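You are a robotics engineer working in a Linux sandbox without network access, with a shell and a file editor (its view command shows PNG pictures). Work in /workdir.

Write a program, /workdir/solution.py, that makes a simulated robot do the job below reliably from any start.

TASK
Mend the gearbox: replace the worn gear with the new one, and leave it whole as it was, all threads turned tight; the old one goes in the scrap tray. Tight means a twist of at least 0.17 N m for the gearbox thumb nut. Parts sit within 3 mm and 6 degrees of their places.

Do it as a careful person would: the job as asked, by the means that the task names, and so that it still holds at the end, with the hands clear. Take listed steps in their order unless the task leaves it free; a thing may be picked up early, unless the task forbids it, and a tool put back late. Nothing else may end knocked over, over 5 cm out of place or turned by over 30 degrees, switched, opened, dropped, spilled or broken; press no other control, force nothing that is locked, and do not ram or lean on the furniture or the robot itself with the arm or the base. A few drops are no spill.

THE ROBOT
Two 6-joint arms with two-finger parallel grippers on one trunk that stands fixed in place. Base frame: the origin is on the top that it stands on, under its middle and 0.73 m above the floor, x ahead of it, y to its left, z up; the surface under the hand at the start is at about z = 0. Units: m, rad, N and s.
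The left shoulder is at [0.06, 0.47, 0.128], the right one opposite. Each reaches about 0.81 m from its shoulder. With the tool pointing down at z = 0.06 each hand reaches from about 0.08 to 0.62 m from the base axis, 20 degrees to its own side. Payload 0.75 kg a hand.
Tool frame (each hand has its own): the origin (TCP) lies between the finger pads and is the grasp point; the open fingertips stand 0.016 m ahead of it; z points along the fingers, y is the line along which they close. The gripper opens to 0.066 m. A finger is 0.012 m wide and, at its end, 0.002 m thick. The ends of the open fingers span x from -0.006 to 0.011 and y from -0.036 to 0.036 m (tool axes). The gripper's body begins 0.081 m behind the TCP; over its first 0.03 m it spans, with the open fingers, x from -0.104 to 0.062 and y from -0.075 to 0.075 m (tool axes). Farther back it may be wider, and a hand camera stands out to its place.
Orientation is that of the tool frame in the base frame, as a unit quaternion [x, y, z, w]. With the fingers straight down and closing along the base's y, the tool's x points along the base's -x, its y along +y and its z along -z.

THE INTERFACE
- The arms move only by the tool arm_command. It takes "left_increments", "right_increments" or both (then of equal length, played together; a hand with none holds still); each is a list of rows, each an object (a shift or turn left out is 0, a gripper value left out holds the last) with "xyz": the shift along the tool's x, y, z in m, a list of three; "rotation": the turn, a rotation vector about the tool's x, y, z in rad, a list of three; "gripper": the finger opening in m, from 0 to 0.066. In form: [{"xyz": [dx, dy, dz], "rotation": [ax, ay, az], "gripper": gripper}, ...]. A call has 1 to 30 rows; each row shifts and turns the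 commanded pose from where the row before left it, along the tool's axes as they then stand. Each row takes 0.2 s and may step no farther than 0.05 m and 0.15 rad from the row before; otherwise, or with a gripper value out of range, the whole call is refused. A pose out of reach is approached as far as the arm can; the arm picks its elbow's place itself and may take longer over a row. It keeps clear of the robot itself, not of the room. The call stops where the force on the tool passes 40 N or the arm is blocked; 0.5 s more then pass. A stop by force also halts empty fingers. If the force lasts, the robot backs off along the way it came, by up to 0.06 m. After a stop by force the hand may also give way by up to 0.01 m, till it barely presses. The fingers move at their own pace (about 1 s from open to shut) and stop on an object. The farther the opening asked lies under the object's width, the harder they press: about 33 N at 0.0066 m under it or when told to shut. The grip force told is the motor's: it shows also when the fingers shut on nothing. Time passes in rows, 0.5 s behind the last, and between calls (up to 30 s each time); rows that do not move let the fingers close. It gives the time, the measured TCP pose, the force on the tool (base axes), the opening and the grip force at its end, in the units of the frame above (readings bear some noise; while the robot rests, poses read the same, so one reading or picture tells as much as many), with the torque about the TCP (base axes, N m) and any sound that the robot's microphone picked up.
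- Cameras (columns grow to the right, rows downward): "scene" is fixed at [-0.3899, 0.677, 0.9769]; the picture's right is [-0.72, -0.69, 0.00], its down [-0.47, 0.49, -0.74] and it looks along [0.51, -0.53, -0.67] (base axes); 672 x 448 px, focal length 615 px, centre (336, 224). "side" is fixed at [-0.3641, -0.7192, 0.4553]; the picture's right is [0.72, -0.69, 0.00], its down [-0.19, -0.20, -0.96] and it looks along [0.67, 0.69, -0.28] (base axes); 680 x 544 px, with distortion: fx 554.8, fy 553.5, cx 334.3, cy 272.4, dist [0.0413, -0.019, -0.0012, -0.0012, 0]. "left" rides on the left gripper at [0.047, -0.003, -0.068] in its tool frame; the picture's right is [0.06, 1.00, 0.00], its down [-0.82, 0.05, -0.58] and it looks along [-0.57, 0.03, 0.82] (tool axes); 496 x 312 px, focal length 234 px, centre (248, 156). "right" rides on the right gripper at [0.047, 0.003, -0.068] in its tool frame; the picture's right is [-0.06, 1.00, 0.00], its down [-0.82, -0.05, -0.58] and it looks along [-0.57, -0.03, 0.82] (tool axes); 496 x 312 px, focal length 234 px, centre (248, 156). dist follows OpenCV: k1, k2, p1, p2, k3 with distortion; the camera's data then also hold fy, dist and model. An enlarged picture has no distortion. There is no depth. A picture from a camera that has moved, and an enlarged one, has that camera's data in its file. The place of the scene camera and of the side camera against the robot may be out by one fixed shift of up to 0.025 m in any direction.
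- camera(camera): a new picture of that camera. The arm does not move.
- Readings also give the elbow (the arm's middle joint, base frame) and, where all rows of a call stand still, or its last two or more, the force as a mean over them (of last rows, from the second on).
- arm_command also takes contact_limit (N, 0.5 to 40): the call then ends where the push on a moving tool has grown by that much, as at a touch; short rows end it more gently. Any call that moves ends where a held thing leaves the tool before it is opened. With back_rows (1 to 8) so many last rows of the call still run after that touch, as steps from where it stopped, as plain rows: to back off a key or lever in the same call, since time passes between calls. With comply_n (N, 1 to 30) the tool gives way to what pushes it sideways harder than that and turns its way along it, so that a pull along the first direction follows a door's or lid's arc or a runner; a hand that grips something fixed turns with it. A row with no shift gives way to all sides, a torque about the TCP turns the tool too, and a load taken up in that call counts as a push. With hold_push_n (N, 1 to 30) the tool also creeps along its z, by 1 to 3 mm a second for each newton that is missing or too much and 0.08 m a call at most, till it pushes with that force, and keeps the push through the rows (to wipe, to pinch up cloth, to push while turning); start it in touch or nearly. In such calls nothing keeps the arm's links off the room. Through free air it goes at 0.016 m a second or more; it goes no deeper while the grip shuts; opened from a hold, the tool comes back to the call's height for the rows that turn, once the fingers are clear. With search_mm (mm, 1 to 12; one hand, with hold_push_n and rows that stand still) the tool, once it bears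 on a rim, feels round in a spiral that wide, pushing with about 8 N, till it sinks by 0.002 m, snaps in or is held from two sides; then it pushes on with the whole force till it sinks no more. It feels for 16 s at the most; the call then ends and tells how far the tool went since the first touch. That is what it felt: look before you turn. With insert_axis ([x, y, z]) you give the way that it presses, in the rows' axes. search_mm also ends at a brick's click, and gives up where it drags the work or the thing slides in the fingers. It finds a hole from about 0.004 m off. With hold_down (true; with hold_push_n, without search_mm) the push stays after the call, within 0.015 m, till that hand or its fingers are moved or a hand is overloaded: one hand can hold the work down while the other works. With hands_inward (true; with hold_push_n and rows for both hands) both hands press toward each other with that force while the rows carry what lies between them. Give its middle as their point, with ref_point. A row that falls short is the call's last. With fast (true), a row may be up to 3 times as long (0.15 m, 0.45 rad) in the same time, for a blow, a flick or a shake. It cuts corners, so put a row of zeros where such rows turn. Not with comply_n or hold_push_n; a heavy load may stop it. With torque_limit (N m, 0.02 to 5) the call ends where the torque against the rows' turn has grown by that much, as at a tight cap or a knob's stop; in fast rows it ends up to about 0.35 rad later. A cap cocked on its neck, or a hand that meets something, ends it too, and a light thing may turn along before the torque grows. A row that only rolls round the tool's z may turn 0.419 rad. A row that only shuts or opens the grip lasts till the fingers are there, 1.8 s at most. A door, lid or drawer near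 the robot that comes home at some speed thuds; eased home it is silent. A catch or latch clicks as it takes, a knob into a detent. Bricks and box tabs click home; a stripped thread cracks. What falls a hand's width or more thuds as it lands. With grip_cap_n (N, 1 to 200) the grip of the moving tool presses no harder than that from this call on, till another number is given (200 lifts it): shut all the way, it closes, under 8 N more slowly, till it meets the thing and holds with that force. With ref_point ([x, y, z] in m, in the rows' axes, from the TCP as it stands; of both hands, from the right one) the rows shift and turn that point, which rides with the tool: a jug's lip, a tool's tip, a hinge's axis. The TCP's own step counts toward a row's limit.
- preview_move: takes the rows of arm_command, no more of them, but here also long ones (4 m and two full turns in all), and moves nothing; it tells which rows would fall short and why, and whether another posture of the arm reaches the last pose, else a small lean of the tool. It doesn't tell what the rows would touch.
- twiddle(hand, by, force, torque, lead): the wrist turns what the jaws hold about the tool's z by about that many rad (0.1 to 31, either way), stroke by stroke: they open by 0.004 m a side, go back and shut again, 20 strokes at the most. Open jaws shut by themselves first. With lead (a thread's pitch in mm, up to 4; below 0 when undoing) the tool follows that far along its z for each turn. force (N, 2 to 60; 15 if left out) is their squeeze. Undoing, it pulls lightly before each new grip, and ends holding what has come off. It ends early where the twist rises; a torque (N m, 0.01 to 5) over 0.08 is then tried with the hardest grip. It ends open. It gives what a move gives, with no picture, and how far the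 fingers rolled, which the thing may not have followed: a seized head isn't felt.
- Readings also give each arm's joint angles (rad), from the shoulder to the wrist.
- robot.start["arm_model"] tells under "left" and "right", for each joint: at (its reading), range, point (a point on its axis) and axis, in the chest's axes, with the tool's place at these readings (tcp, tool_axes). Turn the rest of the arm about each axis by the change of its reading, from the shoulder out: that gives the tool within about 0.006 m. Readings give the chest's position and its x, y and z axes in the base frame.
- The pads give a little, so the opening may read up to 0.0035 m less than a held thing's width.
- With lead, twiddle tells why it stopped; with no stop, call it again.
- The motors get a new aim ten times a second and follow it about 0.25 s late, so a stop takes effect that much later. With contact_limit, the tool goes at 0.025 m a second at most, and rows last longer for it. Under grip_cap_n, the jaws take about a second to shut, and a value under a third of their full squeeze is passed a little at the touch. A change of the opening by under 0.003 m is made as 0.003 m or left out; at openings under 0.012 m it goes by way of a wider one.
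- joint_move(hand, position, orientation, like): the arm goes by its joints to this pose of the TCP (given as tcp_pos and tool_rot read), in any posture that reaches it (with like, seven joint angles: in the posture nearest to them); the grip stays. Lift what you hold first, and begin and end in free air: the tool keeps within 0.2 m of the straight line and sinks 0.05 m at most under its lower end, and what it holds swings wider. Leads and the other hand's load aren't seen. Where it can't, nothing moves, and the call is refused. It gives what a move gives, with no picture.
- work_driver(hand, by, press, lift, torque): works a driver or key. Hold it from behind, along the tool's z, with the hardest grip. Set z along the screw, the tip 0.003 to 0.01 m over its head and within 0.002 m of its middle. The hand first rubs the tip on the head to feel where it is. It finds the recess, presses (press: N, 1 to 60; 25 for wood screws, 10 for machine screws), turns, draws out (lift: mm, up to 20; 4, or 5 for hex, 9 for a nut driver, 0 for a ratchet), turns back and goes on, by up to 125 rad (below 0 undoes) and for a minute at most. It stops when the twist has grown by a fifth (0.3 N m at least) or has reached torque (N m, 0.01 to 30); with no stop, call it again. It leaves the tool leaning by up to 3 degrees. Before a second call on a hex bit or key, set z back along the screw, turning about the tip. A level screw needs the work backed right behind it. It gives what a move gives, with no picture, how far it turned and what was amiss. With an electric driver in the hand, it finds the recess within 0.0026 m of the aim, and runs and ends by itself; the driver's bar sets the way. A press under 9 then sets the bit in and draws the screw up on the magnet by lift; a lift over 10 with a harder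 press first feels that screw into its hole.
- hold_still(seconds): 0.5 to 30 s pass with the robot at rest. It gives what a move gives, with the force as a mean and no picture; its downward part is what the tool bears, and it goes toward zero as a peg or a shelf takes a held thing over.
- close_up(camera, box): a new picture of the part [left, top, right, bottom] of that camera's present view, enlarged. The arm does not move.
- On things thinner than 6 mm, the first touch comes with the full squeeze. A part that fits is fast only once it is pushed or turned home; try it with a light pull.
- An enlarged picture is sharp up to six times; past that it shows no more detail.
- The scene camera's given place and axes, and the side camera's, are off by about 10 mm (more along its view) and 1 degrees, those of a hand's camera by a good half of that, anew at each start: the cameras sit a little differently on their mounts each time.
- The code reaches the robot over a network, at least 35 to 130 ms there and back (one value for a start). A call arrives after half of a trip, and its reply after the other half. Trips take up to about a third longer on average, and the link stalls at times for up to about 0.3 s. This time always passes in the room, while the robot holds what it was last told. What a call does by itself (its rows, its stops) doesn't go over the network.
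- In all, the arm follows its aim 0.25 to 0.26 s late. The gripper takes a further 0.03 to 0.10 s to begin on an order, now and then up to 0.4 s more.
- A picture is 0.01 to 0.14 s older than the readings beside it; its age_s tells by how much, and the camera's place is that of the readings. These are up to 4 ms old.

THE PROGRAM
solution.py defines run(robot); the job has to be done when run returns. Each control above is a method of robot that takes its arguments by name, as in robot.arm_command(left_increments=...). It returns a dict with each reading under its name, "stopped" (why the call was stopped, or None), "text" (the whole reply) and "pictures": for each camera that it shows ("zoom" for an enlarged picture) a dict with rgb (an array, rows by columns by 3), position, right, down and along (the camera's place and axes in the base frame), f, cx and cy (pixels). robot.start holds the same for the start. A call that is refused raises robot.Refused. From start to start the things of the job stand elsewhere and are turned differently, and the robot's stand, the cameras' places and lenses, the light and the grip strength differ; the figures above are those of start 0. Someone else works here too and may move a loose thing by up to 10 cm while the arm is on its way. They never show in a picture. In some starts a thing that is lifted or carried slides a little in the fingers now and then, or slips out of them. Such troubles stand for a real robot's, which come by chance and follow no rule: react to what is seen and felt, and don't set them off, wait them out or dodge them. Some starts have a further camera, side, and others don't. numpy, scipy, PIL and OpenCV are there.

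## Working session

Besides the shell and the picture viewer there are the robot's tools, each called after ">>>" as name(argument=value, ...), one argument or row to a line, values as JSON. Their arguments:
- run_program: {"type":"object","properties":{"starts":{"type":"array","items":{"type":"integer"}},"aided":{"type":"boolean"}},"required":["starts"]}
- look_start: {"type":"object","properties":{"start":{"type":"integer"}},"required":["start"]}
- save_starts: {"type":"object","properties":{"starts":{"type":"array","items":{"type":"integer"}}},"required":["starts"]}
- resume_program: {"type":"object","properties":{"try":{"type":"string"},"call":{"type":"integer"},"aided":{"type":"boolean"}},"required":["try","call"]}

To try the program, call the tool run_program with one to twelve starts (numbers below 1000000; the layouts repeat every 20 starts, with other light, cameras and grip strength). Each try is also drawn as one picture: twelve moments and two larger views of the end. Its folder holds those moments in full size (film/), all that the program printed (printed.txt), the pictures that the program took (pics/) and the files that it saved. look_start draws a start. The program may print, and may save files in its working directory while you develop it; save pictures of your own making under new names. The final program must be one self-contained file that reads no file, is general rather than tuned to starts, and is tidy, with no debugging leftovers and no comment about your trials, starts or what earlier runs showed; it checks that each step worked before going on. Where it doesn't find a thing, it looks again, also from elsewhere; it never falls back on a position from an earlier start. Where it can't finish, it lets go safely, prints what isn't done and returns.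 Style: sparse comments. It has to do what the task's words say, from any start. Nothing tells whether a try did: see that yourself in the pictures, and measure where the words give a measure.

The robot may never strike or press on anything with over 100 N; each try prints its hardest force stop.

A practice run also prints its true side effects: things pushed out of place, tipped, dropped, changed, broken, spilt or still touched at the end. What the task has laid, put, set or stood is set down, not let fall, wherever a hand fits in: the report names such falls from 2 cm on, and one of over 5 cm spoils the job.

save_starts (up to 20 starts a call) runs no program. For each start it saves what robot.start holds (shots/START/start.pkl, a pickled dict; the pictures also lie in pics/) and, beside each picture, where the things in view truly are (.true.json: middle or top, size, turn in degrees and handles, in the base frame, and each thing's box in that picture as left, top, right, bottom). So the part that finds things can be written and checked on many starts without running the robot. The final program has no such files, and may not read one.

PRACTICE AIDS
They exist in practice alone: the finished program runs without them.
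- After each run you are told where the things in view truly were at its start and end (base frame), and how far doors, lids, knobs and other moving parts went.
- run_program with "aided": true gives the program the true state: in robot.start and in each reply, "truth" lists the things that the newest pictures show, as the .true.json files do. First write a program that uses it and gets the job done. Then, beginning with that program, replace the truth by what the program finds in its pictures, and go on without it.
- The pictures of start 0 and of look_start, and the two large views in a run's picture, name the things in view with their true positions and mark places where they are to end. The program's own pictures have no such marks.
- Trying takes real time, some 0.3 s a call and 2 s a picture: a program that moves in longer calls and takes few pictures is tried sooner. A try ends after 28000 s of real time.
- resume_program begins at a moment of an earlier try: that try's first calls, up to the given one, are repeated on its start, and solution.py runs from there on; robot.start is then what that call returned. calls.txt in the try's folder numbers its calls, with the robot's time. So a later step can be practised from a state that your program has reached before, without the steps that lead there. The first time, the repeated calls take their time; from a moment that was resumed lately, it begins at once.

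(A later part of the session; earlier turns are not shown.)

>>> run_program(
  starts=[241,242,243,244,245,246,247,248,249,250,251,252],
  aided=true,
)

```text
start 241: the program ran to its end; ended at 1172 s after 784 calls; force stops 0; side effects: gb bridge was dropped, not set down; picture: runs/041_start241/film.png
truly, at the start (base frame, m): output gear middle [0.225, -0.051, 0.048], turned -90.0 degrees; new gear middle [0.261, -0.226, 0.019], turned 34.0 degrees; middle gear middle [0.225, -0.015, 0.058], turned -90.0 degrees; bearing bridge middle [0.225, -0.015, 0.077], turned -90.0 degrees; gearbox thumb nut middle [0.225, 0.073, 0.089], turned -90.0 degrees; gearbox thumb nut middle [0.225, -0.103, 0.089], turned -90.0 degrees; worn gear middle [0.225, 0.021, 0.053], turned -90.0 degrees; scrap top [0.225, 0.163, 0.013], turned -90.0 degrees; scrap tray middle [0.225, 0.163, 0.02], turned -90.0 degrees; gearbox case middle [0.25, -0.015, 0.049], turned -90.0 degrees; gearbox leaflet middle [0.528, -0.025, 0.133], turned -89.0 degrees; gearbox board middle [0.26, -0.015, 0.005], turned -90.0 degrees; dust cloth middle [0.401, 0.374, 0.001], its own corners [[0.268, 0.51, 0.002], [0.264, 0.25, 0.001], [0.527, 0.243, 0.001], [0.53, 0.503, 0.002]], 100% lying open
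truly, at the end (base frame, m): output gear middle [0.225, -0.051, 0.048], turned -90.0 degrees; new gear middle [0.261, -0.226, 0.019], turned 34.0 degrees; middle gear middle [0.224, -0.015, 0.058], turned -90.0 degrees; bearing bridge middle [0.324, -0.132, 0.013], turned -90.0 degrees; gearbox thumb nut middle [0.332, 0.105, 0.018], turned -119.0 degrees; gearbox thumb nut middle [0.385, -0.211, 0.018], turned -75.0 degrees; worn gear middle [0.225, 0.021, 0.053], turned -90.0 degrees; scrap top [0.225, 0.163, 0.013], turned -90.0 degrees; gearbox board middle [0.26, -0.014, 0.005], turned -90.0 degrees; gearbox case middle [0.25, -0.015, 0.049], turned -90.0 degrees; gearbox leaflet middle [0.528, -0.025, 0.133], turned -89.0 degrees; dust cloth middle [0.401, 0.374, 0.001], its own corners [[0.268, 0.51, 0.002], [0.264, 0.25, 0.001], [0.527, 0.243, 0.001], [0.53, 0.503, 0.002]], 100% lying open; scrap tray middle [0.225, 0.163, 0.02], turned -90.0 degrees
failed 4 on it went wrong too often

start 242: the program ran to its end; ended at 364 s after 213 calls; force stops 3, the hardest at 46 N; side effects: none; picture: runs/041_start242/film.png
truly, at the start (base frame, m): output gear middle [0.175, -0.151, 0.048], turned -90.0 degrees; new gear middle [0.267, -0.354, 0.015], turned -6.0 degrees; middle gear middle [0.175, -0.115, 0.058], turned -90.0 degrees; bearing bridge middle [0.175, -0.115, 0.077], turned -90.0 degrees; gearbox thumb nut middle [0.175, -0.027, 0.089], turned -90.0 degrees; gearbox thumb nut middle [0.175, -0.203, 0.089], turned -90.0 degrees; worn gear middle [0.175, -0.079, 0.053], turned -90.0 degrees; scrap top [0.175, 0.063, 0.013], turned -90.0 degrees; gearbox leaflet middle [0.481, -0.131, 0.133], turned -88.0 degrees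; scrap tray middle [0.175, 0.063, 0.02], turned -90.0 degrees; gearbox case middle [0.2, -0.115, 0.049], turned -90.0 degrees; gearbox board middle [0.21, -0.115, 0.005], turned -90.0 degrees; dust cloth middle [0.351, 0.274, 0.001], its own corners [[0.218, 0.41, 0.002], [0.214, 0.15, 0.001], [0.477, 0.143, 0.001], [0.48, 0.403, 0.002]], 100% lying open
truly, at the end (base frame, m): output gear middle [0.177, -0.151, 0.048], turned -90.0 degrees; new gear middle [0.268, -0.355, 0.015], turned -8.0 degrees; middle gear middle [0.178, -0.114, 0.058], turned -90.0 degrees; bearing bridge middle [0.113, -0.135, 0.013], turned -88.0 degrees; gearbox thumb nut middle [0.227, -0.265, 0.018], turned -90.0 degrees; gearbox thumb nut middle [0.336, -0.314, 0.018], turned -83.0 degrees; worn gear middle [0.177, -0.079, 0.053], turned -90.0 degrees; scrap top [0.177, 0.063, 0.013], turned -90.0 degrees; gearbox case middle [0.202, -0.115, 0.049], turned -90.0 degrees; gearbox board middle [0.212, -0.115, 0.005], turned -90.0 degrees; scrap tray middle [0.177, 0.063, 0.02], turned -90.0 degrees; dust cloth middle [0.351, 0.274, 0.001], its own corners [[0.218, 0.41, 0.002], [0.214, 0.15, 0.001], [0.477, 0.143, 0.001], [0.48, 0.403, 0.002]], 100% lying open; gearbox leaflet middle [0.481, -0.131, 0.133], turned -88.0 degrees
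failed 0 on the hand keeps meeting something

start 243: the program ran to its end; ended at 406 s after 228 calls; force stops 1, the hardest at 40 N; side effects: none; picture: runs/041_start243/film.png
truly, at the start (base frame, m): output gear middle [0.225, -0.051, 0.048], turned -90.0 degrees; new gear middle [0.273, -0.228, 0.019], turned -110.0 degrees; middle gear middle [0.225, -0.015, 0.058], turned -90.0 degrees; bearing bridge middle [0.225, -0.015, 0.077], turned -90.0 degrees; gearbox thumb nut middle [0.225, 0.073, 0.089], turned -90.0 degrees; gearbox thumb nut middle [0.225, -0.103, 0.089], turned -90.0 degrees; worn gear middle [0.225, 0.021, 0.053], turned -90.0 degrees; scrap top [0.225, 0.163, 0.013], turned -90.0 degrees; gearbox leaflet middle [0.525, -0.015, 0.133], turned -90.0 degrees; gearbox case middle [0.25, -0.015, 0.049], turned -90.0 degrees; gearbox board middle [0.26, -0.015, 0.005], turned -90.0 degrees; scrap tray middle [0.225, 0.163, 0.02], turned -90.0 degrees; dust cloth middle [0.401, 0.374, 0.001], its own corners [[0.268, 0.51, 0.002], [0.264, 0.25, 0.001], [0.527, 0.243, 0.001], [0.53, 0.503, 0.002]], 100% lying open
truly, at the end (base frame, m): output gear middle [0.191, -0.052, 0.048], turned -91.0 degrees; new gear middle [0.241, -0.229, 0.019], turned -110.0 degrees; middle gear middle [0.191, -0.016, 0.058], turned -91.0 degrees; bearing bridge middle [0.257, -0.078, 0.013], turned -92.0 degrees; gearbox thumb nut middle [0.306, 0.101, 0.018], turned -121.0 degrees; gearbox thumb nut middle [0.104, -0.153, 0.018], turned -81.0 degrees; worn gear middle [0.192, 0.02, 0.053], turned -91.0 degrees; scrap top [0.195, 0.162, 0.013], turned -90.0 degrees; gearbox case middle [0.216, -0.017, 0.049], turned -91.0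 degrees; gearbox board middle [0.228, -0.016, 0.005], turned -90.0 degrees; dust cloth middle [0.401, 0.374, 0.001], its own corners [[0.268, 0.51, 0.002], [0.264, 0.25, 0.001], [0.527, 0.243, 0.001], [0.53, 0.503, 0.002]], 100% lying open; scrap tray middle [0.195, 0.162, 0.02], turned -90.0 degrees; gearbox leaflet middle [0.525, -0.015, 0.133], turned -90.0 degrees
failed 0 on it went wrong too often

start 244: the program ran to its end; ended at 1177 s after 711 calls; force stops 0; side effects: none; picture: runs/041_start244/film.png
truly, at the start (base frame, m): output gear middle [0.175, -0.001, 0.048], turned -90.0 degrees; new gear middle [0.248, -0.208, 0.014], turned 92.0 degrees; middle gear middle [0.175, 0.035, 0.058], turned -90.0 degrees; bearing bridge middle [0.175, 0.035, 0.077], turned -90.0 degrees; gearbox thumb nut middle [0.175, 0.123, 0.089], turned -90.0 degrees; gearbox thumb nut middle [0.175, -0.053, 0.089], turned -90.0 degrees; worn gear middle [0.175, 0.071, 0.053], turned -90.0 degrees; scrap top [0.175, 0.213, 0.013], turned -90.0 degrees; gearbox case middle [0.2, 0.035, 0.049], turned -90.0 degrees; gearbox board middle [0.21, 0.035, 0.005], turned -90.0 degrees; gearbox leaflet middle [0.488, 0.035, 0.133], turned -91.0 degrees; dust cloth middle [0.351, 0.424, 0.001], its own corners [[0.218, 0.56, 0.002], [0.214, 0.3, 0.001], [0.477, 0.293, 0.001], [0.48, 0.553, 0.002]], 100% lying open; scrap tray middle [0.175, 0.213, 0.02], turned -90.0 degrees
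truly, at the end (base frame, m): output gear middle [0.175, -0.002, 0.048], turned -90.0 degrees; new gear middle [0.248, -0.208, 0.014], turned 92.0 degrees; middle gear middle [0.174, 0.034, 0.058], turned -91.0 degrees; bearing bridge middle [0.175, 0.034, 0.077], turned -90.0 degrees; gearbox thumb nut middle [0.235, 0.147, 0.018], turned -106.0 degrees; gearbox thumb nut middle [0.176, -0.114, 0.018], turned -90.0 degrees; worn gear middle [0.175, 0.07, 0.053], turned -90.0 degrees; scrap top [0.175, 0.213, 0.013], turned -90.0 degrees; gearbox case middle [0.199, 0.034, 0.049], turned -90.0 degrees; gearbox board middle [0.21, 0.034, 0.005], turned -90.0 degrees; scrap tray middle [0.175, 0.213, 0.02], turned -90.0 degrees; gearbox leaflet middle [0.488, 0.035, 0.133], turned -91.0 degrees; dust cloth middle [0.351, 0.424, 0.001], its own corners [[0.218, 0.56, 0.002], [0.214, 0.3, 0.001], [0.477, 0.293, 0.001], [0.48, 0.553, 0.002]], 100% lying open

start 245: the program ran to its end; ended at 720 s after 460 calls; force stops 0; side effects: gb bridge is still touched; picture: runs/041_start245/film.png
truly, at the start (base frame, m): output gear middle [0.175, -0.051, 0.048], turned -90.0 degrees; new gear middle [0.292, -0.212, 0.019], turned 25.0 degrees; middle gear middle [0.175, -0.015, 0.058], turned -90.0 degrees; bearing bridge middle [0.175, -0.015, 0.077], turned -90.0 degrees; gearbox thumb nut middle [0.175, 0.073, 0.089], turned -90.0 degrees; gearbox thumb nut middle [0.175, -0.103, 0.089], turned -90.0 degrees; worn gear middle [0.175, 0.021, 0.053], turned -90.0 degrees; scrap top [0.175, 0.163, 0.013], turned -90.0 degrees; gearbox leaflet middle [0.476, -0.034, 0.133], turned -91.0 degrees; gearbox board middle [0.21, -0.015, 0.005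], turned -90.0 degrees; gearbox case middle [0.2, -0.015, 0.049], turned -90.0 degrees; scrap tray middle [0.175, 0.163, 0.02], turned -90.0 degrees; dust cloth middle [0.351, 0.374, 0.001], its own corners [[0.218, 0.51, 0.002], [0.214, 0.25, 0.001], [0.477, 0.243, 0.001], [0.48, 0.503, 0.002]], 100% lying open
truly, at the end (base frame, m): output gear middle [0.175, -0.05, 0.048], turned -90.0 degrees; new gear middle [0.292, -0.212, 0.019], turned 25.0 degrees; middle gear middle [0.175, -0.014, 0.058], turned -91.0 degrees; bearing bridge middle [0.244, -0.021, 0.127], turned -94.0 degrees; gearbox thumb nut middle [0.287, 0.122, 0.018], turned -121.0 degrees; gearbox thumb nut middle [0.256, -0.156, 0.018], turned -85.0 degrees; worn gear middle [0.175, 0.022, 0.053], turned -90.0 degrees; scrap top [0.175, 0.163, 0.013], turned -90.0 degrees; gearbox case middle [0.2, -0.014, 0.049], turned -90.0 degrees; gearbox board middle [0.21, -0.015, 0.005], turned -90.0 degrees; scrap tray middle [0.175, 0.163, 0.02], turned -90.0 degrees; dust cloth middle [0.351, 0.374, 0.001], its own corners [[0.218, 0.51, 0.002], [0.214, 0.25, 0.001], [0.477, 0.243, 0.001], [0.48, 0.503, 0.002]], 100% lying open; gearbox leaflet middle [0.476, -0.034, 0.133], turned -91.0 degrees
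failed 3 off it went wrong too often

start 246: the program ran to its end; ended at 352 s after 198 calls; force stops 3, the hardest at 48 N; side effects: gb case is still touched; picture: runs/041_start246/film.png
truly, at the start (base frame, m): output gear middle [0.325, -0.101, 0.048], turned -90.0 degrees; new gear middle [0.341, -0.283, 0.019], turned 44.0 degrees; middle gear middle [0.325, -0.065, 0.058], turned -90.0 degrees; bearing bridge middle [0.325, -0.065, 0.077], turned -90.0 degrees; gearbox thumb nut middle [0.325, 0.023, 0.089], turned -90.0 degrees; gearbox thumb nut middle [0.325, -0.153, 0.089], turned -90.0 degrees; worn gear middle [0.325, -0.029, 0.053], turned -90.0 degrees; scrap top [0.325, 0.113, 0.013], turned -90.0 degrees; gearbox case middle [0.35, -0.065, 0.049], turned -90.0 degrees; scrap tray middle [0.325, 0.113, 0.02], turned -90.0 degrees; gearbox board middle [0.36, -0.065, 0.005], turned -90.0 degrees; gearbox leaflet middle [0.625, -0.057, 0.133], turned -90.0 degrees; dust cloth middle [0.501, 0.324, 0.001], its own corners [[0.368, 0.46, 0.002], [0.364, 0.2, 0.001], [0.627, 0.193, 0.001], [0.63, 0.453, 0.002]], 100% lying open
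truly, at the end (base frame, m): output gear middle [0.297, -0.096, 0.048], turned -93.0 degrees; new gear middle [0.307, -0.279, 0.019], turned 42.0 degrees; middle gear middle [0.299, -0.06, 0.058], turned -93.0 degrees; bearing bridge middle [0.356, -0.116, 0.013], turned -90.0 degrees; gearbox thumb nut middle [0.421, 0.1, 0.018], turned -161.0 degrees; gearbox thumb nut middle [0.322, -0.231, 0.018], turned 29.0 degrees; worn gear middle [0.301, -0.024, 0.053], turned -93.0 degrees; scrap top [0.309, 0.117, 0.013], turned -93.0 degrees; gearbox board middle [0.334, -0.062, 0.005], turned -93.0 degrees; gearbox case middle [0.323, -0.061, 0.049], turned -93.0 degrees; scrap tray middle [0.309, 0.117, 0.02], turned -93.0 degrees; gearbox leaflet middle [0.625, -0.057, 0.133], turned -90.0 degrees; dust cloth middle [0.501, 0.324, 0.001], its own corners [[0.368, 0.46, 0.002], [0.364, 0.2, 0.001], [0.627, 0.193, 0.001], [0.63, 0.453, 0.002]], 100% lying open
failed 0 off the hand keeps meeting something

start 247: the program ran to its end; ended at 780 s after 394 calls; force stops 0; side effects: none; picture: runs/041_start247/film.png
truly, at the start (base frame, m): output gear middle [0.175, -0.151, 0.048], turned -90.0 degrees; new gear middle [0.325, -0.299, 0.019], turned -1.0 degrees; middle gear middle [0.175, -0.115, 0.058], turned -90.0 degrees; bearing bridge middle [0.175, -0.115, 0.077], turned -90.0 degrees; gearbox thumb nut middle [0.175, -0.027, 0.089], turned -90.0 degrees; gearbox thumb nut middle [0.175, -0.203, 0.089], turned -90.0 degrees; worn gear middle [0.175, -0.079, 0.053], turned -90.0 degrees; scrap top [0.175, 0.063, 0.013], turned -90.0 degrees; scrap tray middle [0.175, 0.063, 0.02], turned -90.0 degrees; gearbox case middle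 [0.2, -0.115, 0.049], turned -90.0 degrees; gearbox leaflet middle [0.482, -0.097, 0.133], turned -92.0 degrees; gearbox board middle [0.21, -0.115, 0.005], turned -90.0 degrees; dust cloth middle [0.351, 0.274, 0.001], its own corners [[0.218, 0.41, 0.002], [0.214, 0.15, 0.001], [0.477, 0.143, 0.001], [0.48, 0.403, 0.002]], 100% lying open
truly, at the end (base frame, m): output gear middle [0.16, -0.151, 0.048], turned -91.0 degrees; new gear middle [0.308, -0.303, 0.019], turned -2.0 degrees; middle gear middle [0.161, -0.115, 0.058], turned -88.0 degrees; bearing bridge middle [0.207, -0.131, 0.041], turned -85.0 degrees; gearbox thumb nut middle [0.266, 0.013, 0.018], turned -80.0 degrees; gearbox thumb nut middle [0.255, -0.227, 0.018], turned -71.0 degrees; worn gear middle [0.162, -0.079, 0.053], turned -91.0 degrees; scrap top [0.165, 0.062, 0.013], turned -91.0 degrees; gearbox case middle [0.186, -0.116, 0.049], turned -91.0 degrees; gearbox board middle [0.197, -0.116, 0.005], turned -91.0 degrees; gearbox leaflet middle [0.482, -0.097, 0.133], turned -92.0 degrees; scrap tray middle [0.165, 0.062, 0.02], turned -91.0 degrees; dust cloth middle [0.351, 0.274, 0.001], its own corners [[0.218, 0.41, 0.002], [0.214, 0.15, 0.001], [0.477, 0.143, 0.001], [0.48, 0.403, 0.002]], 100% lying open
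failed 2 off the bridge is nowhere to be seen

start 248: the program ran to its end; ended at 506 s after 309 calls; force stops 0; side effects: gb bridge is still touched; picture: runs/041_start248/film.png
truly, at the start (base frame, m): output gear middle [0.225, -0.101, 0.048], turned -90.0 degrees; new gear middle [0.341, -0.256, 0.019], turned 24.0 degrees; middle gear middle [0.225, -0.065, 0.058], turned -90.0 degrees; bearing bridge middle [0.225, -0.065, 0.077], turned -90.0 degrees; gearbox thumb nut middle [0.225, 0.023, 0.089], turned -90.0 degrees; gearbox thumb nut middle [0.225, -0.153, 0.089], turned -90.0 degrees; worn gear middle [0.225, -0.029, 0.053], turned -90.0 degrees; scrap top [0.225, 0.113, 0.013], turned -90.0 degrees; gearbox case middle [0.25, -0.065, 0.049], turned -90.0 degrees; gearbox board middle [0.26, -0.065, 0.005], turned -90.0 degrees; scrap tray middle [0.225, 0.113, 0.02], turned -90.0 degrees; gearbox leaflet middle [0.532, -0.062, 0.133], turned -91.0 degrees; dust cloth middle [0.401, 0.324, 0.001], its own corners [[0.268, 0.46, 0.002], [0.264, 0.2, 0.001], [0.527, 0.193, 0.001], [0.53, 0.453, 0.002]], 100% lying open
truly, at the end (base frame, m): output gear middle [0.225, -0.1, 0.048], turned -90.0 degrees; new gear middle [0.341, -0.256, 0.019], turned 24.0 degrees; middle gear middle [0.225, -0.064, 0.058], turned -89.0 degrees; bearing bridge middle [0.226, -0.065, 0.11], turned -90.0 degrees; gearbox thumb nut middle [0.336, 0.074, 0.018], turned -120.0 degrees; gearbox thumb nut middle [0.146, -0.204, 0.018], turned -73.0 degrees; worn gear middle [0.225, -0.028, 0.053], turned -90.0 degrees; scrap top [0.225, 0.113, 0.013], turned -90.0 degrees; gearbox case middle [0.25, -0.064, 0.049], turned -90.0 degrees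; gearbox board middle [0.26, -0.064, 0.005], turned -90.0 degrees; scrap tray middle [0.225, 0.113, 0.02], turned -90.0 degrees; dust cloth middle [0.401, 0.324, 0.001], its own corners [[0.268, 0.46, 0.002], [0.264, 0.2, 0.001], [0.527, 0.193, 0.001], [0.53, 0.453, 0.002]], 100% lying open; gearbox leaflet middle [0.532, -0.062, 0.133], turned -91.0 degrees
failed 1 on it went wrong too often

start 249: the program ran to its end; ended at 414 s after 184 calls; force stops 0; side effects: none; picture: runs/041_start249/film.png
truly, at the start (base frame, m): output gear middle [0.225, -0.101, 0.048], turned -90.0 degrees; new gear middle [0.375, -0.238, 0.019], turned -29.0 degrees; middle gear middle [0.225, -0.065, 0.058], turned -90.0 degrees; bearing bridge middle [0.225, -0.065, 0.077], turned -90.0 degrees; gearbox thumb nut middle [0.225, 0.023, 0.089], turned -90.0 degrees; gearbox thumb nut middle [0.225, -0.153, 0.089], turned -90.0 degrees; worn gear middle [0.225, -0.029, 0.053], turned -90.0 degrees; scrap top [0.225, 0.113, 0.013], turned -90.0 degrees; scrap tray middle [0.225, 0.113, 0.02], turned -90.0 degrees; gearbox case middle [0.25, -0.065, 0.049], turned -90.0 degrees; gearbox board middle [0.26, -0.065, 0.005], turned -90.0 degrees; gearbox leaflet middle [0.534, -0.078, 0.133], turned -91.0 degrees; dust cloth middle [0.401, 0.324, 0.001], its own corners [[0.268, 0.46, 0.002], [0.264, 0.2, 0.001], [0.527, 0.193, 0.001], [0.53, 0.453, 0.002]], 100% lying open
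truly, at the end (base frame, m): output gear middle [0.225, -0.101, 0.048], turned -90.0 degrees; new gear middle [0.375, -0.238, 0.019], turned -29.0 degrees; middle gear middle [0.225, -0.065, 0.058], turned -90.0 degrees; bearing bridge middle [0.276, -0.071, 0.04], turned -84.0 degrees; gearbox thumb nut middle [0.337, 0.073, 0.018], turned -122.0 degrees; gearbox thumb nut middle [0.145, -0.2, 0.018], turned -69.0 degrees; worn gear middle [0.225, -0.029, 0.053], turned -90.0 degrees; scrap top [0.225, 0.113, 0.013], turned -90.0 degrees; scrap tray middle [0.225, 0.113, 0.02], turned -90.0 degrees; gearbox case middle [0.25, -0.065, 0.049], turned -90.0 degrees; gearbox board middle [0.26, -0.065, 0.005], turned -90.0 degrees; dust cloth middle [0.401, 0.324, 0.001], its own corners [[0.268, 0.46, 0.002], [0.264, 0.2, 0.001], [0.527, 0.193, 0.001], [0.53, 0.453, 0.002]], 100% lying open; gearbox leaflet middle [0.534, -0.078, 0.133], turned -91.0 degrees
failed 0 off the bridge is nowhere to be seen

start 250: the program ran to its end; ended at 1173 s after 743 calls; force stops 0; side effects: none; picture: runs/041_start250/film.png
truly, at the start (base frame, m): output gear middle [0.325, -0.001, 0.048], turned -90.0 degrees; new gear middle [0.474, -0.16, 0.019], turned -100.0 degrees; middle gear middle [0.325, 0.035, 0.058], turned -90.0 degrees; bearing bridge middle [0.325, 0.035, 0.077], turned -90.0 degrees; gearbox thumb nut middle [0.325, 0.123, 0.089], turned -90.0 degrees; gearbox thumb nut middle [0.325, -0.053, 0.089], turned -90.0 degrees; worn gear middle [0.325, 0.071, 0.053], turned -90.0 degrees; scrap top [0.325, 0.213, 0.013], turned -90.0 degrees; scrap tray middle [0.325, 0.213, 0.02], turned -90.0 degrees; gearbox case middle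 [0.35, 0.035, 0.049], turned -90.0 degrees; gearbox board middle [0.36, 0.035, 0.005], turned -90.0 degrees; dust cloth middle [0.501, 0.424, 0.001], its own corners [[0.368, 0.56, 0.002], [0.364, 0.3, 0.001], [0.627, 0.293, 0.001], [0.63, 0.553, 0.002]], 100% lying open; gearbox leaflet middle [0.636, 0.058, 0.133], turned -90.0 degrees
truly, at the end (base frame, m): output gear middle [0.296, 0.0, 0.048], turned -90.0 degrees; new gear middle [0.446, -0.159, 0.019], turned -100.0 degrees; middle gear middle [0.296, 0.036, 0.058], turned -90.0 degrees; bearing bridge middle [0.296, 0.037, 0.077], turned -90.0 degrees; gearbox thumb nut middle [0.21, 0.126, 0.018], turned -126.0 degrees; gearbox thumb nut middle [0.298, -0.112, 0.018], turned -63.0 degrees; worn gear middle [0.296, 0.072, 0.053], turned -90.0 degrees; scrap top [0.298, 0.214, 0.013], turned -90.0 degrees; gearbox case middle [0.321, 0.036, 0.049], turned -90.0 degrees; gearbox board middle [0.332, 0.036, 0.005], turned -90.0 degrees; scrap tray middle [0.298, 0.214, 0.02], turned -90.0 degrees; gearbox leaflet middle [0.636, 0.058, 0.133], turned -90.0 degrees; dust cloth middle [0.501, 0.424, 0.001], its own corners [[0.368, 0.56, 0.002], [0.364, 0.3, 0.001], [0.627, 0.293, 0.001], [0.63, 0.553, 0.002]], 100% lying open

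start 251: the program ran to its end; ended at 1139 s after 710 calls; force stops 0; side effects: gb bridge was dropped, not set down; picture: runs/041_start251/film.png
truly, at the start (base frame, m): output gear middle [0.275, -0.201, 0.048], turned -90.0 degrees; new gear middle [0.424, -0.291, 0.019], turned 83.0 degrees; middle gear middle [0.275, -0.165, 0.058], turned -90.0 degrees; bearing bridge middle [0.275, -0.165, 0.077], turned -90.0 degrees; gearbox thumb nut middle [0.275, -0.077, 0.089], turned -90.0 degrees; gearbox thumb nut middle [0.275, -0.253, 0.089], turned -90.0 degrees; worn gear middle [0.275, -0.129, 0.053], turned -90.0 degrees; scrap top [0.275, 0.013, 0.013], turned -90.0 degrees; scrap tray middle [0.275, 0.013, 0.02], turned -90.0 degrees; gearbox case middle [0.3, -0.165, 0.049], turned -90.0 degrees; gearbox board middle [0.31, -0.165, 0.005], turned -90.0 degrees; dust cloth middle [0.451, 0.224, 0.001], its own corners [[0.318, 0.36, 0.002], [0.314, 0.1, 0.001], [0.577, 0.093, 0.001], [0.58, 0.353, 0.002]], 100% lying open; gearbox leaflet middle [0.579, -0.2, 0.133], turned -88.0 degrees
truly, at the end (base frame, m): output gear middle [0.275, -0.2, 0.048], turned -90.0 degrees; new gear middle [0.424, -0.291, 0.019], turned 83.0 degrees; middle gear middle [0.275, -0.164, 0.058], turned -89.0 degrees; bearing bridge middle [0.274, -0.165, 0.077], turned -90.0 degrees; gearbox thumb nut middle [0.167, -0.074, 0.018], turned -57.0 degrees; gearbox thumb nut middle [0.355, -0.303, 0.018], turned -53.0 degrees; worn gear middle [0.275, -0.128, 0.053], turned -90.0 degrees; scrap top [0.275, 0.013, 0.013], turned -90.0 degrees; gearbox case middle [0.3, -0.164, 0.049], turned -90.0 degrees; gearbox board middle [0.31, -0.164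, 0.005], turned -90.0 degrees; scrap tray middle [0.275, 0.013, 0.02], turned -90.0 degrees; gearbox leaflet middle [0.579, -0.2, 0.133], turned -88.0 degrees; dust cloth middle [0.451, 0.224, 0.001], its own corners [[0.318, 0.36, 0.002], [0.314, 0.1, 0.001], [0.577, 0.093, 0.001], [0.58, 0.353, 0.002]], 100% lying open

start 252: the program ran to its end; ended at 529 s after 314 calls; force stops 0; side effects: gb bridge is still touched; picture: runs/041_start252/film.png
truly, at the start (base frame, m): output gear middle [0.275, -0.051, 0.048], turned -90.0 degrees; new gear middle [0.35, -0.193, 0.019], turned 28.0 degrees; middle gear middle [0.275, -0.015, 0.058], turned -90.0 degrees; bearing bridge middle [0.275, -0.015, 0.077], turned -90.0 degrees; gearbox thumb nut middle [0.275, 0.073, 0.089], turned -90.0 degrees; gearbox thumb nut middle [0.275, -0.103, 0.089], turned -90.0 degrees; worn gear middle [0.275, 0.021, 0.053], turned -90.0 degrees; scrap top [0.275, 0.163, 0.013], turned -90.0 degrees; gearbox case middle [0.3, -0.015, 0.049], turned -90.0 degrees; gearbox board middle [0.31, -0.015, 0.005], turned -90.0 degrees; scrap tray middle [0.275, 0.163, 0.02], turned -90.0 degrees; gearbox leaflet middle [0.574, 0.008, 0.133], turned -89.0 degrees; dust cloth middle [0.451, 0.374, 0.001], its own corners [[0.318, 0.51, 0.002], [0.314, 0.25, 0.001], [0.577, 0.243, 0.001], [0.58, 0.503, 0.002]], 100% lying open
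truly, at the end (base frame, m): output gear middle [0.276, -0.051, 0.048], turned -91.0 degrees; new gear middle [0.35, -0.193, 0.019], turned 28.0 degrees; middle gear middle [0.276, -0.015, 0.058], turned -90.0 degrees; bearing bridge middle [0.237, -0.052, 0.126], turned -91.0 degrees; gearbox thumb nut middle [0.384, 0.104, 0.018], turned -130.0 degrees; gearbox thumb nut middle [0.195, -0.154, 0.018], turned -102.0 degrees; worn gear middle [0.276, 0.021, 0.053], turned -90.0 degrees; scrap top [0.275, 0.163, 0.013], turned -90.0 degrees; gearbox case middle [0.301, -0.015, 0.049], turned -90.0 degrees; gearbox board middle [0.311, -0.015, 0.005], turned -90.0 degrees; scrap tray middle [0.275, 0.163, 0.02], turned -90.0 degrees; dust cloth middle [0.451, 0.374, 0.001], its own corners [[0.318, 0.51, 0.002], [0.314, 0.25, 0.001], [0.577, 0.243, 0.001], [0.58, 0.503, 0.002]], 100% lying open; gearbox leaflet middle [0.574, 0.008, 0.133], turned -89.0 degrees
failed 1 on it went wrong too often
```

```bash
cd /workdir; for d in runs/041_*; do echo "## $d"; grep "^DROP\|^TROUBLE\|^FAILED\|^TIP\|^DONE" $d/log.txt | grep -v "on purpose" | sed 's/stopped in row//; s/TROUBLE/  T/' | cut -c1-150 | sed 's/  */ /g'; done | head -230
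```

```text
## runs/041_start241
DROP bridge 248.6 [ 85. -70. 121.] roll -21 G [ 0.217 -0.02 ] [([0.312, -0.089, 0.013], 0, -95.0)]
DONE off [([0.325, -0.092, 0.013], 0, -90.0)]
DROP bridge 303.8 [ -5. -1. 117.] roll -35 G [ 0.217 -0.02 ] [([0.145, -0.02, 0.013], 0, -89.0)]
DONE on [([0.225, -0.015, 0.077], 0, -90.0)]
DROP bridge 383.1 [ -8. -1. 120.] roll -56 G [ 0.216 -0.02 ] [([0.122, -0.021, 0.013], 0, -81.0)]
DONE off [([0.324, -0.09, 0.013], 0, -90.0)]
DROP bridge 447.9 [ 84. -66. 119.] roll -47 G [ 0.217 -0.02 ] [([0.3, -0.087, 0.013], 0, -92.0)]
 T 497.7 the bridge slid in the fingers
DONE on [([0.225, -0.015, 0.077], 0, -90.0)]
DROP bridge 554.6 [104. -81. 121.] roll 48 G [ 0.217 -0.021] [([0.368, -0.095, 0.013], 180, -87.0)]
DONE off [([0.354, -0.073, 0.013], 180, -90.0)]
DROP bridge 608.5 [118. -54. 110.] roll 0 G [ 0.217 -0.021] [([0.342, -0.068, 0.013], 180, -90.0)]
DONE on [([0.226, -0.014, 0.077], 180, -90.0)]
DROP bridge 676.6 [ 76. -60. 118.] roll 47 G [ 0.217 -0.021] [([0.303, -0.077, 0.013], 180, -94.0)]
 T 693.5 the bridge is not where it was
DONE off [([0.326, -0.093, 0.013], 180, -90.0)]
DROP bridge 752.1 [ 69. -59. 119.] roll -56 G [ 0.217 -0.02 ] [([0.32, -0.081, 0.013], 180, -103.0)]
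DONE on [([0.226, -0.014, 0.077], 180, -90.0)]
DROP bridge 820.6 [ 55. -43. 115.] roll 44 G [ 0.217 -0.02 ] [([0.295, -0.067, 0.013], 180, -84.0)]
DONE off [([0.323, -0.092, 0.013], 180, -90.0)]
DROP bridge 885.3 [ 7. -2. 110.] roll 46 G [ 0.217 -0.02 ] [([0.287, -0.023, 0.031], 169, -85.0)]
 T 927.2 the bridge slid in the fingers
 T 978.5 the bridge slid in the fingers
 T 1025.1 the bridge slid in the fingers
 T 1073.2 the bridge slid in the fingers
 T 1121.9 the bridge slid in the fingers
 T 1171.3 the bridge slid in the fingers
FAILED LookupError('it went wrong too often') [([0.324, -0.132, 0.013], 180, -90.0)] 
## runs/041_start242
DROP bridge 257.4 [104. -80. 120.] roll 43 G [ 0.171 -0.114] [([0.285, -0.203, 0.013], 0, -87.0)]
DONE off [([0.286, -0.205, 0.013], 0, -90.0)]
DROP bridge 309.3 [ 6. -11. 117.] roll -41 G [ 0.171 -0.114] [([0.111, -0.136, 0.013], 0, -88.0)]
 T 335.7 3 (right hand): the force on the tool passed its limit at 40 N (the readings are from after the stop)
 T 350.7 3 (right hand): the force on the tool passed its limit at 40 N (the readings are from after the stop)
 T 363.5 3 (right hand): the force on the tool passed its limit at 46 N (the readings are from after the stop)
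FAILED LookupError('the hand keeps meeting something') [([0.113, -0.135, 0.013], 0, -88.0)] 
## runs/041_start243
DROP bridge 266.8 [106. -79. 120.] roll 54 G [ 0.223 -0.014] [([0.343, -0.101, 0.013], 0, -96.0)]
DONE off [([0.345, -0.104, 0.013], 0, -90.0)]
DROP bridge 320.3 [ 55. -38. 118.] roll 42 G [ 0.224 -0.014] [([0.29, -0.077, 0.013], 0, -93.0)]
 T 361.4 the hand does not get to its place
 T 362.3 1 (right hand): the force on the tool passed its limit at 40 N (the readings are from after the stop)
 T 391.4 the hand does not get to its place
 T 398.8 the bridge is not where it was
 T 404.5 the arm can't go that way
 T 405.5 the arm can't go that way
FAILED LookupError('it went wrong too often') [([0.257, -0.078, 0.013], 0, -92.0)] 
## runs/041_start244
DROP bridge 265.0 [150. 65. 118.] roll -22 G [0.173 0.034] [([0.333, 0.104, 0.013], 0, -83.0)]
DONE off [([0.334, 0.104, 0.013], 0, -90.0)]
DROP bridge 323.0 [ 34. 10. 115.] roll -47 G [0.173 0.034] [([0.224, 0.037, 0.046], 6, -88.0)]
 T 377.7 the bridge slid in the fingers
DONE on [([0.175, 0.034, 0.077], 0, -90.0)]
DROP bridge 428.6 [ 54. 24. 117.] roll -34 G [0.173 0.035] [([0.236, 0.054, 0.035], 13, -85.0)]
DONE off [([0.331, 0.093, 0.013], 0, -91.0)]
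DROP bridge 502.8 [ 9. 2. 117.] roll 21 G [0.173 0.035] [([0.255, 0.029, 0.033], 166, -62.0)]
DONE on [([0.174, 0.035, 0.077], 180, -90.0)]
DROP bridge 565.0 [164. 63. 117.] roll -44 G [0.174 0.035] [([0.35, 0.099, 0.013], 180, -97.0)]
DONE off [([0.334, 0.096, 0.013], 180, -90.0)]
DROP bridge 622.3 [132. 51. 118.] roll 25 G [0.174 0.035] [([0.319, 0.089, 0.013], 180, -101.0)]
DONE on [([0.175, 0.034, 0.077], 180, -90.0)]
DROP bridge 696.0 [153. 99. 121.] roll -38 G [0.174 0.035] [([0.327, 0.13, 0.013], 180, -94.0)]
DONE off [([0.325, 0.135, 0.013], 180, -90.0)]
DROP bridge 754.1 [ 5. 6. 118.] roll 54 G [0.174 0.035] [([0.072, 0.045, 0.013], 180, -91.0)]
DONE on [([0.175, 0.034, 0.077], 180, -90.0)]
DROP bridge 831.3 [ 32. 12. 117.] roll -27 G [0.174 0.035] [([0.253, 0.037, 0.034], 166, -60.0)]
DONE off [([0.335, 0.095, 0.013], 180, -90.0)]
DROP bridge 899.1 [106. 39. 118.] roll 22 G [0.174 0.035] [([0.286, 0.082, 0.013], 180, -103.0)]
 T 938.0 the bridge slid in the fingers
DONE on [([0.174, 0.034, 0.077], 180, -90.0)]
DROP bridge 989.0 [103. 41. 118.] roll 20 G [0.174 0.035] [([0.306, 0.075, 0.013], 0, -86.0)]
DONE off [([0.334, 0.097, 0.013], 0, -90.0)]
DROP bridge 1046.8 [ 4. 4. 110.] roll -39 G [0.174 0.035] [([0.255, 0.043, 0.033], 12, -80.0)]
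DONE on [([0.175, 0.034, 0.077], 0, -90.0)]
## runs/041_start245
DROP bridge 256.5 [ 1. -5. 114.] roll 26 G [ 0.177 -0.018] [([0.245, -0.03, 0.031], 170, -82.0)]
DONE off [([0.316, -0.026, 0.013], 180, -89.0)]
DROP bridge 315.4 [140. -12. 113.] roll 38 G [ 0.177 -0.019] [([0.312, -0.032, 0.013], 180, -91.0)]
DONE on [([0.175, -0.014, 0.077], 180, -90.0)]
DROP bridge 386.6 [122. 2. 118.] roll -28 G [ 0.177 -0.018] [([0.315, -0.017, 0.013], 180, -73.0)]
DONE off [([0.317, -0.015, 0.013], 180, -90.0)]
DROP bridge 442.6 [139. -3. 92.] roll 0 G [ 0.177 -0.018] [([0.316, -0.018, 0.013], 180, -90.0)]
DONE on [([0.176, -0.014, 0.077], 180, -90.0)]
DROP bridge 517.6 [144. 1. 116.] roll 33 G [ 0.177 -0.018] [([0.302, -0.018, 0.013], 180, -107.0)]
DONE off [([0.316, -0.018, 0.013], 180, -90.0)]
DROP bridge 578.3 [ 64. -2. 118.] roll -57 G [ 0.177 -0.018] [([0.227, -0.015, 0.046], 177, -100.0)]
 T 620.5 the bridge slid in the fingers
DONE on [([0.174, -0.014, 0.077], 180, -90.0)]
DROP bridge 677.9 [ 4. -4. 115.] roll 26 G [ 0.177 -0.018] [([0.24, -0.021, 0.032], 11, -94.0)]
 T 709.1 a place is out of reach
 T 713.3 a place is out of reach
 T 714.6 a place is out of reach
 T 716.1 a place is out of reach
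 T 717.6 a place is out of reach
 T 719.1 a place is out of reach
FAILED LookupError('it went wrong too often') [([0.244, -0.021, 0.127], 11, -94.0)] 
## runs/041_start246
DROP bridge 284.2 [ 53. -42. 113.] roll 26 G [ 0.326 -0.07 ] [([0.384, -0.119, 0.013], 0, -87.0)]
 T 317.6 3 (right hand): the force on the tool passed its limit at 44 N (the readings are from after the stop)
 T 337.3 2 (right hand): the force on the tool passed its limit at 48 N (the readings are from after the stop)
 T 351.7 3 (right hand): the force on the tool passed its limit at 40 N (the readings are from after the stop)
FAILED LookupError('the hand keeps meeting something') [([0.356, -0.116, 0.013], 0, -90.0)] 
## runs/041_start247
DROP bridge 261.3 [ 38. -3. 119.] roll 53 G [ 0.18 -0.115] [([0.235, -0.117, 0.032], 11, -89.0)]
DONE off [([0.323, -0.113, 0.013], 0, -90.0)]
DROP bridge 331.9 [ 81. 2. 119.] roll -55 G [ 0.18 -0.115] [([0.243, -0.12, 0.032], 11, -95.0)]
 T 377.0 the bridge slid in the fingers
DONE on [([0.175, -0.114, 0.077], 0, -90.0)]
DROP bridge 432.3 [ 28. 1. 120.] roll -40 G [ 0.179 -0.114] [([0.242, -0.114, 0.032], 169, -82.0)]
DONE off [([0.324, -0.114, 0.013], 180, -90.0)]
DROP bridge 490.1 [117. -1. 115.] roll 21 G [ 0.179 -0.114] [([0.291, -0.116, 0.013], 180, -85.0)]
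DONE on [([0.175, -0.115, 0.077], 180, -90.0)]
DROP bridge 550.3 [ 14. -3. 115.] roll 29 G [ 0.179 -0.114] [([0.228, -0.126, 0.038], 145, -80.0)]
TIP OVER [ 0.22 -0.129 0.009] 0.014 -0.0066799999999999915
 T 590.0 the bridge stood on its edge
FAILED LookupError('the bridge is nowhere to be seen') [([0.207, -0.131, 0.041], 122, -85.0)] 
## runs/041_start248
DROP bridge 267.5 [139. 2. 112.] roll 0 G [ 0.227 -0.067] [([0.364, -0.064, 0.013], 0, -90.0)]
DONE off [([0.365, -0.065, 0.013], 0, -90.0)]
DROP bridge 323.4 [139. -1. 117.] roll -25 G [ 0.227 -0.067] [([0.362, -0.068, 0.013], 0, -88.0)]
DONE on [([0.225, -0.064, 0.077], 0, -90.0)]
DROP bridge 388.6 [126. 1. 110.] roll 0 G [ 0.227 -0.067] [([0.352, -0.063, 0.013], 0, -90.0)]
DONE off [([0.366, -0.063, 0.013], 0, -90.0)]
DROP bridge 449.0 [ 2. -1. 114.] roll 24 G [ 0.228 -0.067] [([0.278, -0.074, 0.046], 177, -100.0)]
 T 481.4 a place is out of reach
 T 486.2 a place is out of reach
 T 490.7 a place is out of reach
 T 495.2 a place is out of reach
 T 499.9 a place is out of reach
 T 504.6 a place is out of reach
FAILED LookupError('it went wrong too often') [([0.226, -0.065, 0.11], 179, -90.0)] 
## runs/041_start249
DROP bridge 249.2 [ 42. 2. 115.] roll 23 G [ 0.225 -0.062] [([0.276, -0.071, 0.04], 43, -84.0)]
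FAILED LookupError('the bridge is nowhere to be seen') [([0.276, -0.071, 0.04], 43, -84.0)] 
## runs/041_start250
DROP bridge 279.7 [144. 90. 100.] roll -39 G [0.322 0.034] [([0.461, 0.123, 0.013], 0, -84.0)]
DONE off [([0.467, 0.123, 0.013], 0, -91.0)]
DROP bridge 335.3 [134. 80. 115.] roll -37 G [0.322 0.034] [([0.461, 0.11, 0.013], 0, -93.0)]
DONE on [([0.325, 0.034, 0.077], 0, -90.0)]
DROP bridge 409.3 [106. 69. 110.] roll 0 G [0.322 0.034] [([0.431, 0.103, 0.013], 0, -90.0)]
DONE off [([0.464, 0.122, 0.013], 0, -91.0)]
DROP bridge 475.6 [ 36. 20. 118.] roll -22 G [0.322 0.034] [([0.414, 0.045, 0.033], 12, -63.0)]
DONE on [([0.326, 0.034, 0.077], 0, -90.0)]
DROP bridge 583.8 [127. 84. 111.] roll 0 G [0.322 0.034] [([0.452, 0.118, 0.013], 0, -90.0)]
DONE off [([0.466, 0.125, 0.013], 0, -91.0)]
DROP bridge 640.2 [ 85. 55. 117.] roll -29 G [0.322 0.034] [([0.467, 0.084, 0.013], 180, -96.0)]
DONE on [([0.326, 0.036, 0.077], 180, -90.0)]
DROP bridge 707.8 [107. 71. 108.] roll 0 G [0.322 0.034] [([0.43, 0.106, 0.013], 180, -85.0)]
DONE off [([0.466, 0.124, 0.013], 180, -90.0)]
DROP bridge 767.0 [ 1. -2. 110.] roll 0 G [0.322 0.034] [([0.393, 0.03, 0.032], 11, -82.0)]
 T 806.8 the bridge slid in the fingers
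DONE on [([0.326, 0.034, 0.077], 0, -90.0)]
DROP bridge 866.7 [ 79. 54. 119.] roll 24 G [0.322 0.034] [([0.45, 0.078, 0.013], 180, -105.0)]
DONE off [([0.475, 0.116, 0.013], 180, -90.0)]
DROP bridge 930.0 [149. 82. 109.] roll 0 G [0.323 0.034] [([0.473, 0.118, 0.013], 180, -89.0)]
 T 968.0 the bridge slid in the fingers
DONE on [([0.325, 0.034, 0.077], 180, -90.0)]
DROP bridge 1024.4 [ 56. 39. 116.] roll -21 G [0.322 0.034] [([0.385, 0.074, 0.038], 165, -88.0)]
 T 1064.9 the hand does not get to its place
DONE off [([0.465, 0.161, 0.013], 180, -91.0)]
DROP bridge 1116.5 [ 9. 6. 109.] roll 0 G [0.323 0.034] [([0.333, 0.076, 0.047], 180, -84.0)]
DONE on [([0.296, 0.037, 0.077], 180, -90.0)]
## runs/041_start251
DROP bridge 253.6 [ 66. 17. 119.] roll -52 G [ 0.276 -0.163] [([0.343, -0.151, 0.034], 12, -86.0)]
DONE off [([0.415, -0.134, 0.013], 0, -90.0)]
 T 305.9 7 (right hand): the held thing left the tool
DONE on [([0.275, -0.165, 0.077], 0, -90.0)]
DROP bridge 369.9 [ 67. 15. 120.] roll -44 G [ 0.276 -0.163] [([0.345, -0.155, 0.033], 12, -90.0)]
DONE off [([0.414, -0.135, 0.013], 0, -90.0)]
DROP bridge 433.0 [132. 25. 115.] roll 58 G [ 0.276 -0.163] [([0.413, -0.145, 0.013], 0, -94.0)]
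DONE on [([0.275, -0.165, 0.077], 0, -90.0)]
DROP bridge 503.3 [ 35. 7. 119.] roll -35 G [ 0.276 -0.163] [([0.348, -0.162, 0.035], 16, -64.0)]
DONE off [([0.416, -0.133, 0.013], 0, -90.0)]
 T 562.2 6 (right hand): the held thing left the tool
DONE on [([0.276, -0.164, 0.077], 0, -90.0)]
DROP bridge 628.7 [106. 22. 120.] roll 47 G [ 0.276 -0.163] [([0.386, -0.147, 0.013], 0, -94.0)]
DONE off [([0.415, -0.135, 0.013], 0, -90.0)]
DROP bridge 687.3 [ 3. -2. 116.] roll 28 G [ 0.276 -0.163] [([0.354, -0.164, 0.032], 11, -81.0)]
DONE on [([0.275, -0.165, 0.077], 0, -90.0)]
DROP bridge 756.3 [104. 22. 113.] roll 25 G [ 0.276 -0.163] [([0.382, -0.144, 0.013], 0, -89.0)]
DONE off [([0.415, -0.135, 0.013], 0, -90.0)]
DROP bridge 811.7 [127. 27. 115.] roll 31 G [ 0.276 -0.163] [([0.41, -0.139, 0.013], 0, -90.0)]
DONE on [([0.275, -0.164, 0.077], 0, -90.0)]
DROP bridge 880.1 [ 43. 7. 120.] roll 52 G [ 0.276 -0.163] [([0.337, -0.157, 0.033], 12, -86.0)]
DONE off [([0.414, -0.135, 0.013], 0, -90.0)]
DROP bridge 946.3 [ 17. 1. 118.] roll 41 G [ 0.276 -0.163] [([0.343, -0.164, 0.032], 169, -84.0)]
 T 978.0 5 (right hand): the held thing left the tool
DONE on [([0.275, -0.164, 0.077], 180, -90.0)]
DROP bridge 1039.4 [ -4. 0. 118.] roll -28 G [ 0.276 -0.163] [([0.194, -0.168, 0.013], 180, -92.0)]
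DONE off [([0.415, -0.133, 0.013], 180, -90.0)]
DROP bridge 1094.7 [138. 31. 109.] roll 0 G [ 0.276 -0.163] [([0.413, -0.135, 0.013], 180, -89.0)]
DONE on [([0.274, -0.165, 0.077], 180, -90.0)]
## runs/041_start252
DROP bridge 267.6 [ -4. 1. 117.] roll -30 G [ 0.276 -0.014] [([0.186, -0.03, 0.013], 180, -82.0)]
DONE off [([0.415, -0.056, 0.013], 180, -90.0)]
DROP bridge 322.8 [126. -37. 111.] roll 0 G [ 0.277 -0.014] [([0.4, -0.053, 0.013], 180, -89.0)]
DONE on [([0.275, -0.015, 0.077], 180, -90.0)]
DROP bridge 380.9 [ 84. -24. 112.] roll 0 G [ 0.277 -0.014] [([0.359, -0.04, 0.03], 170, -90.0)]
DONE off [([0.416, -0.054, 0.013], 180, -90.0)]
 T 436.8 4 (right hand): the held thing left the tool
DROP bridge 480.2 [ -3. -2. 114.] roll -31 G [ 0.277 -0.014] [([0.201, -0.038, 0.013], 0, -89.0)]
 T 518.1 a place is out of reach
 T 522.4 a place is out of reach
 T 524.6 a place is out of reach
 T 526.6 a place is out of reach
 T 528.6 a place is out of reach
FAILED LookupError('it went wrong too often') [([0.237, -0.052, 0.126], 4, -91.0)] 
```

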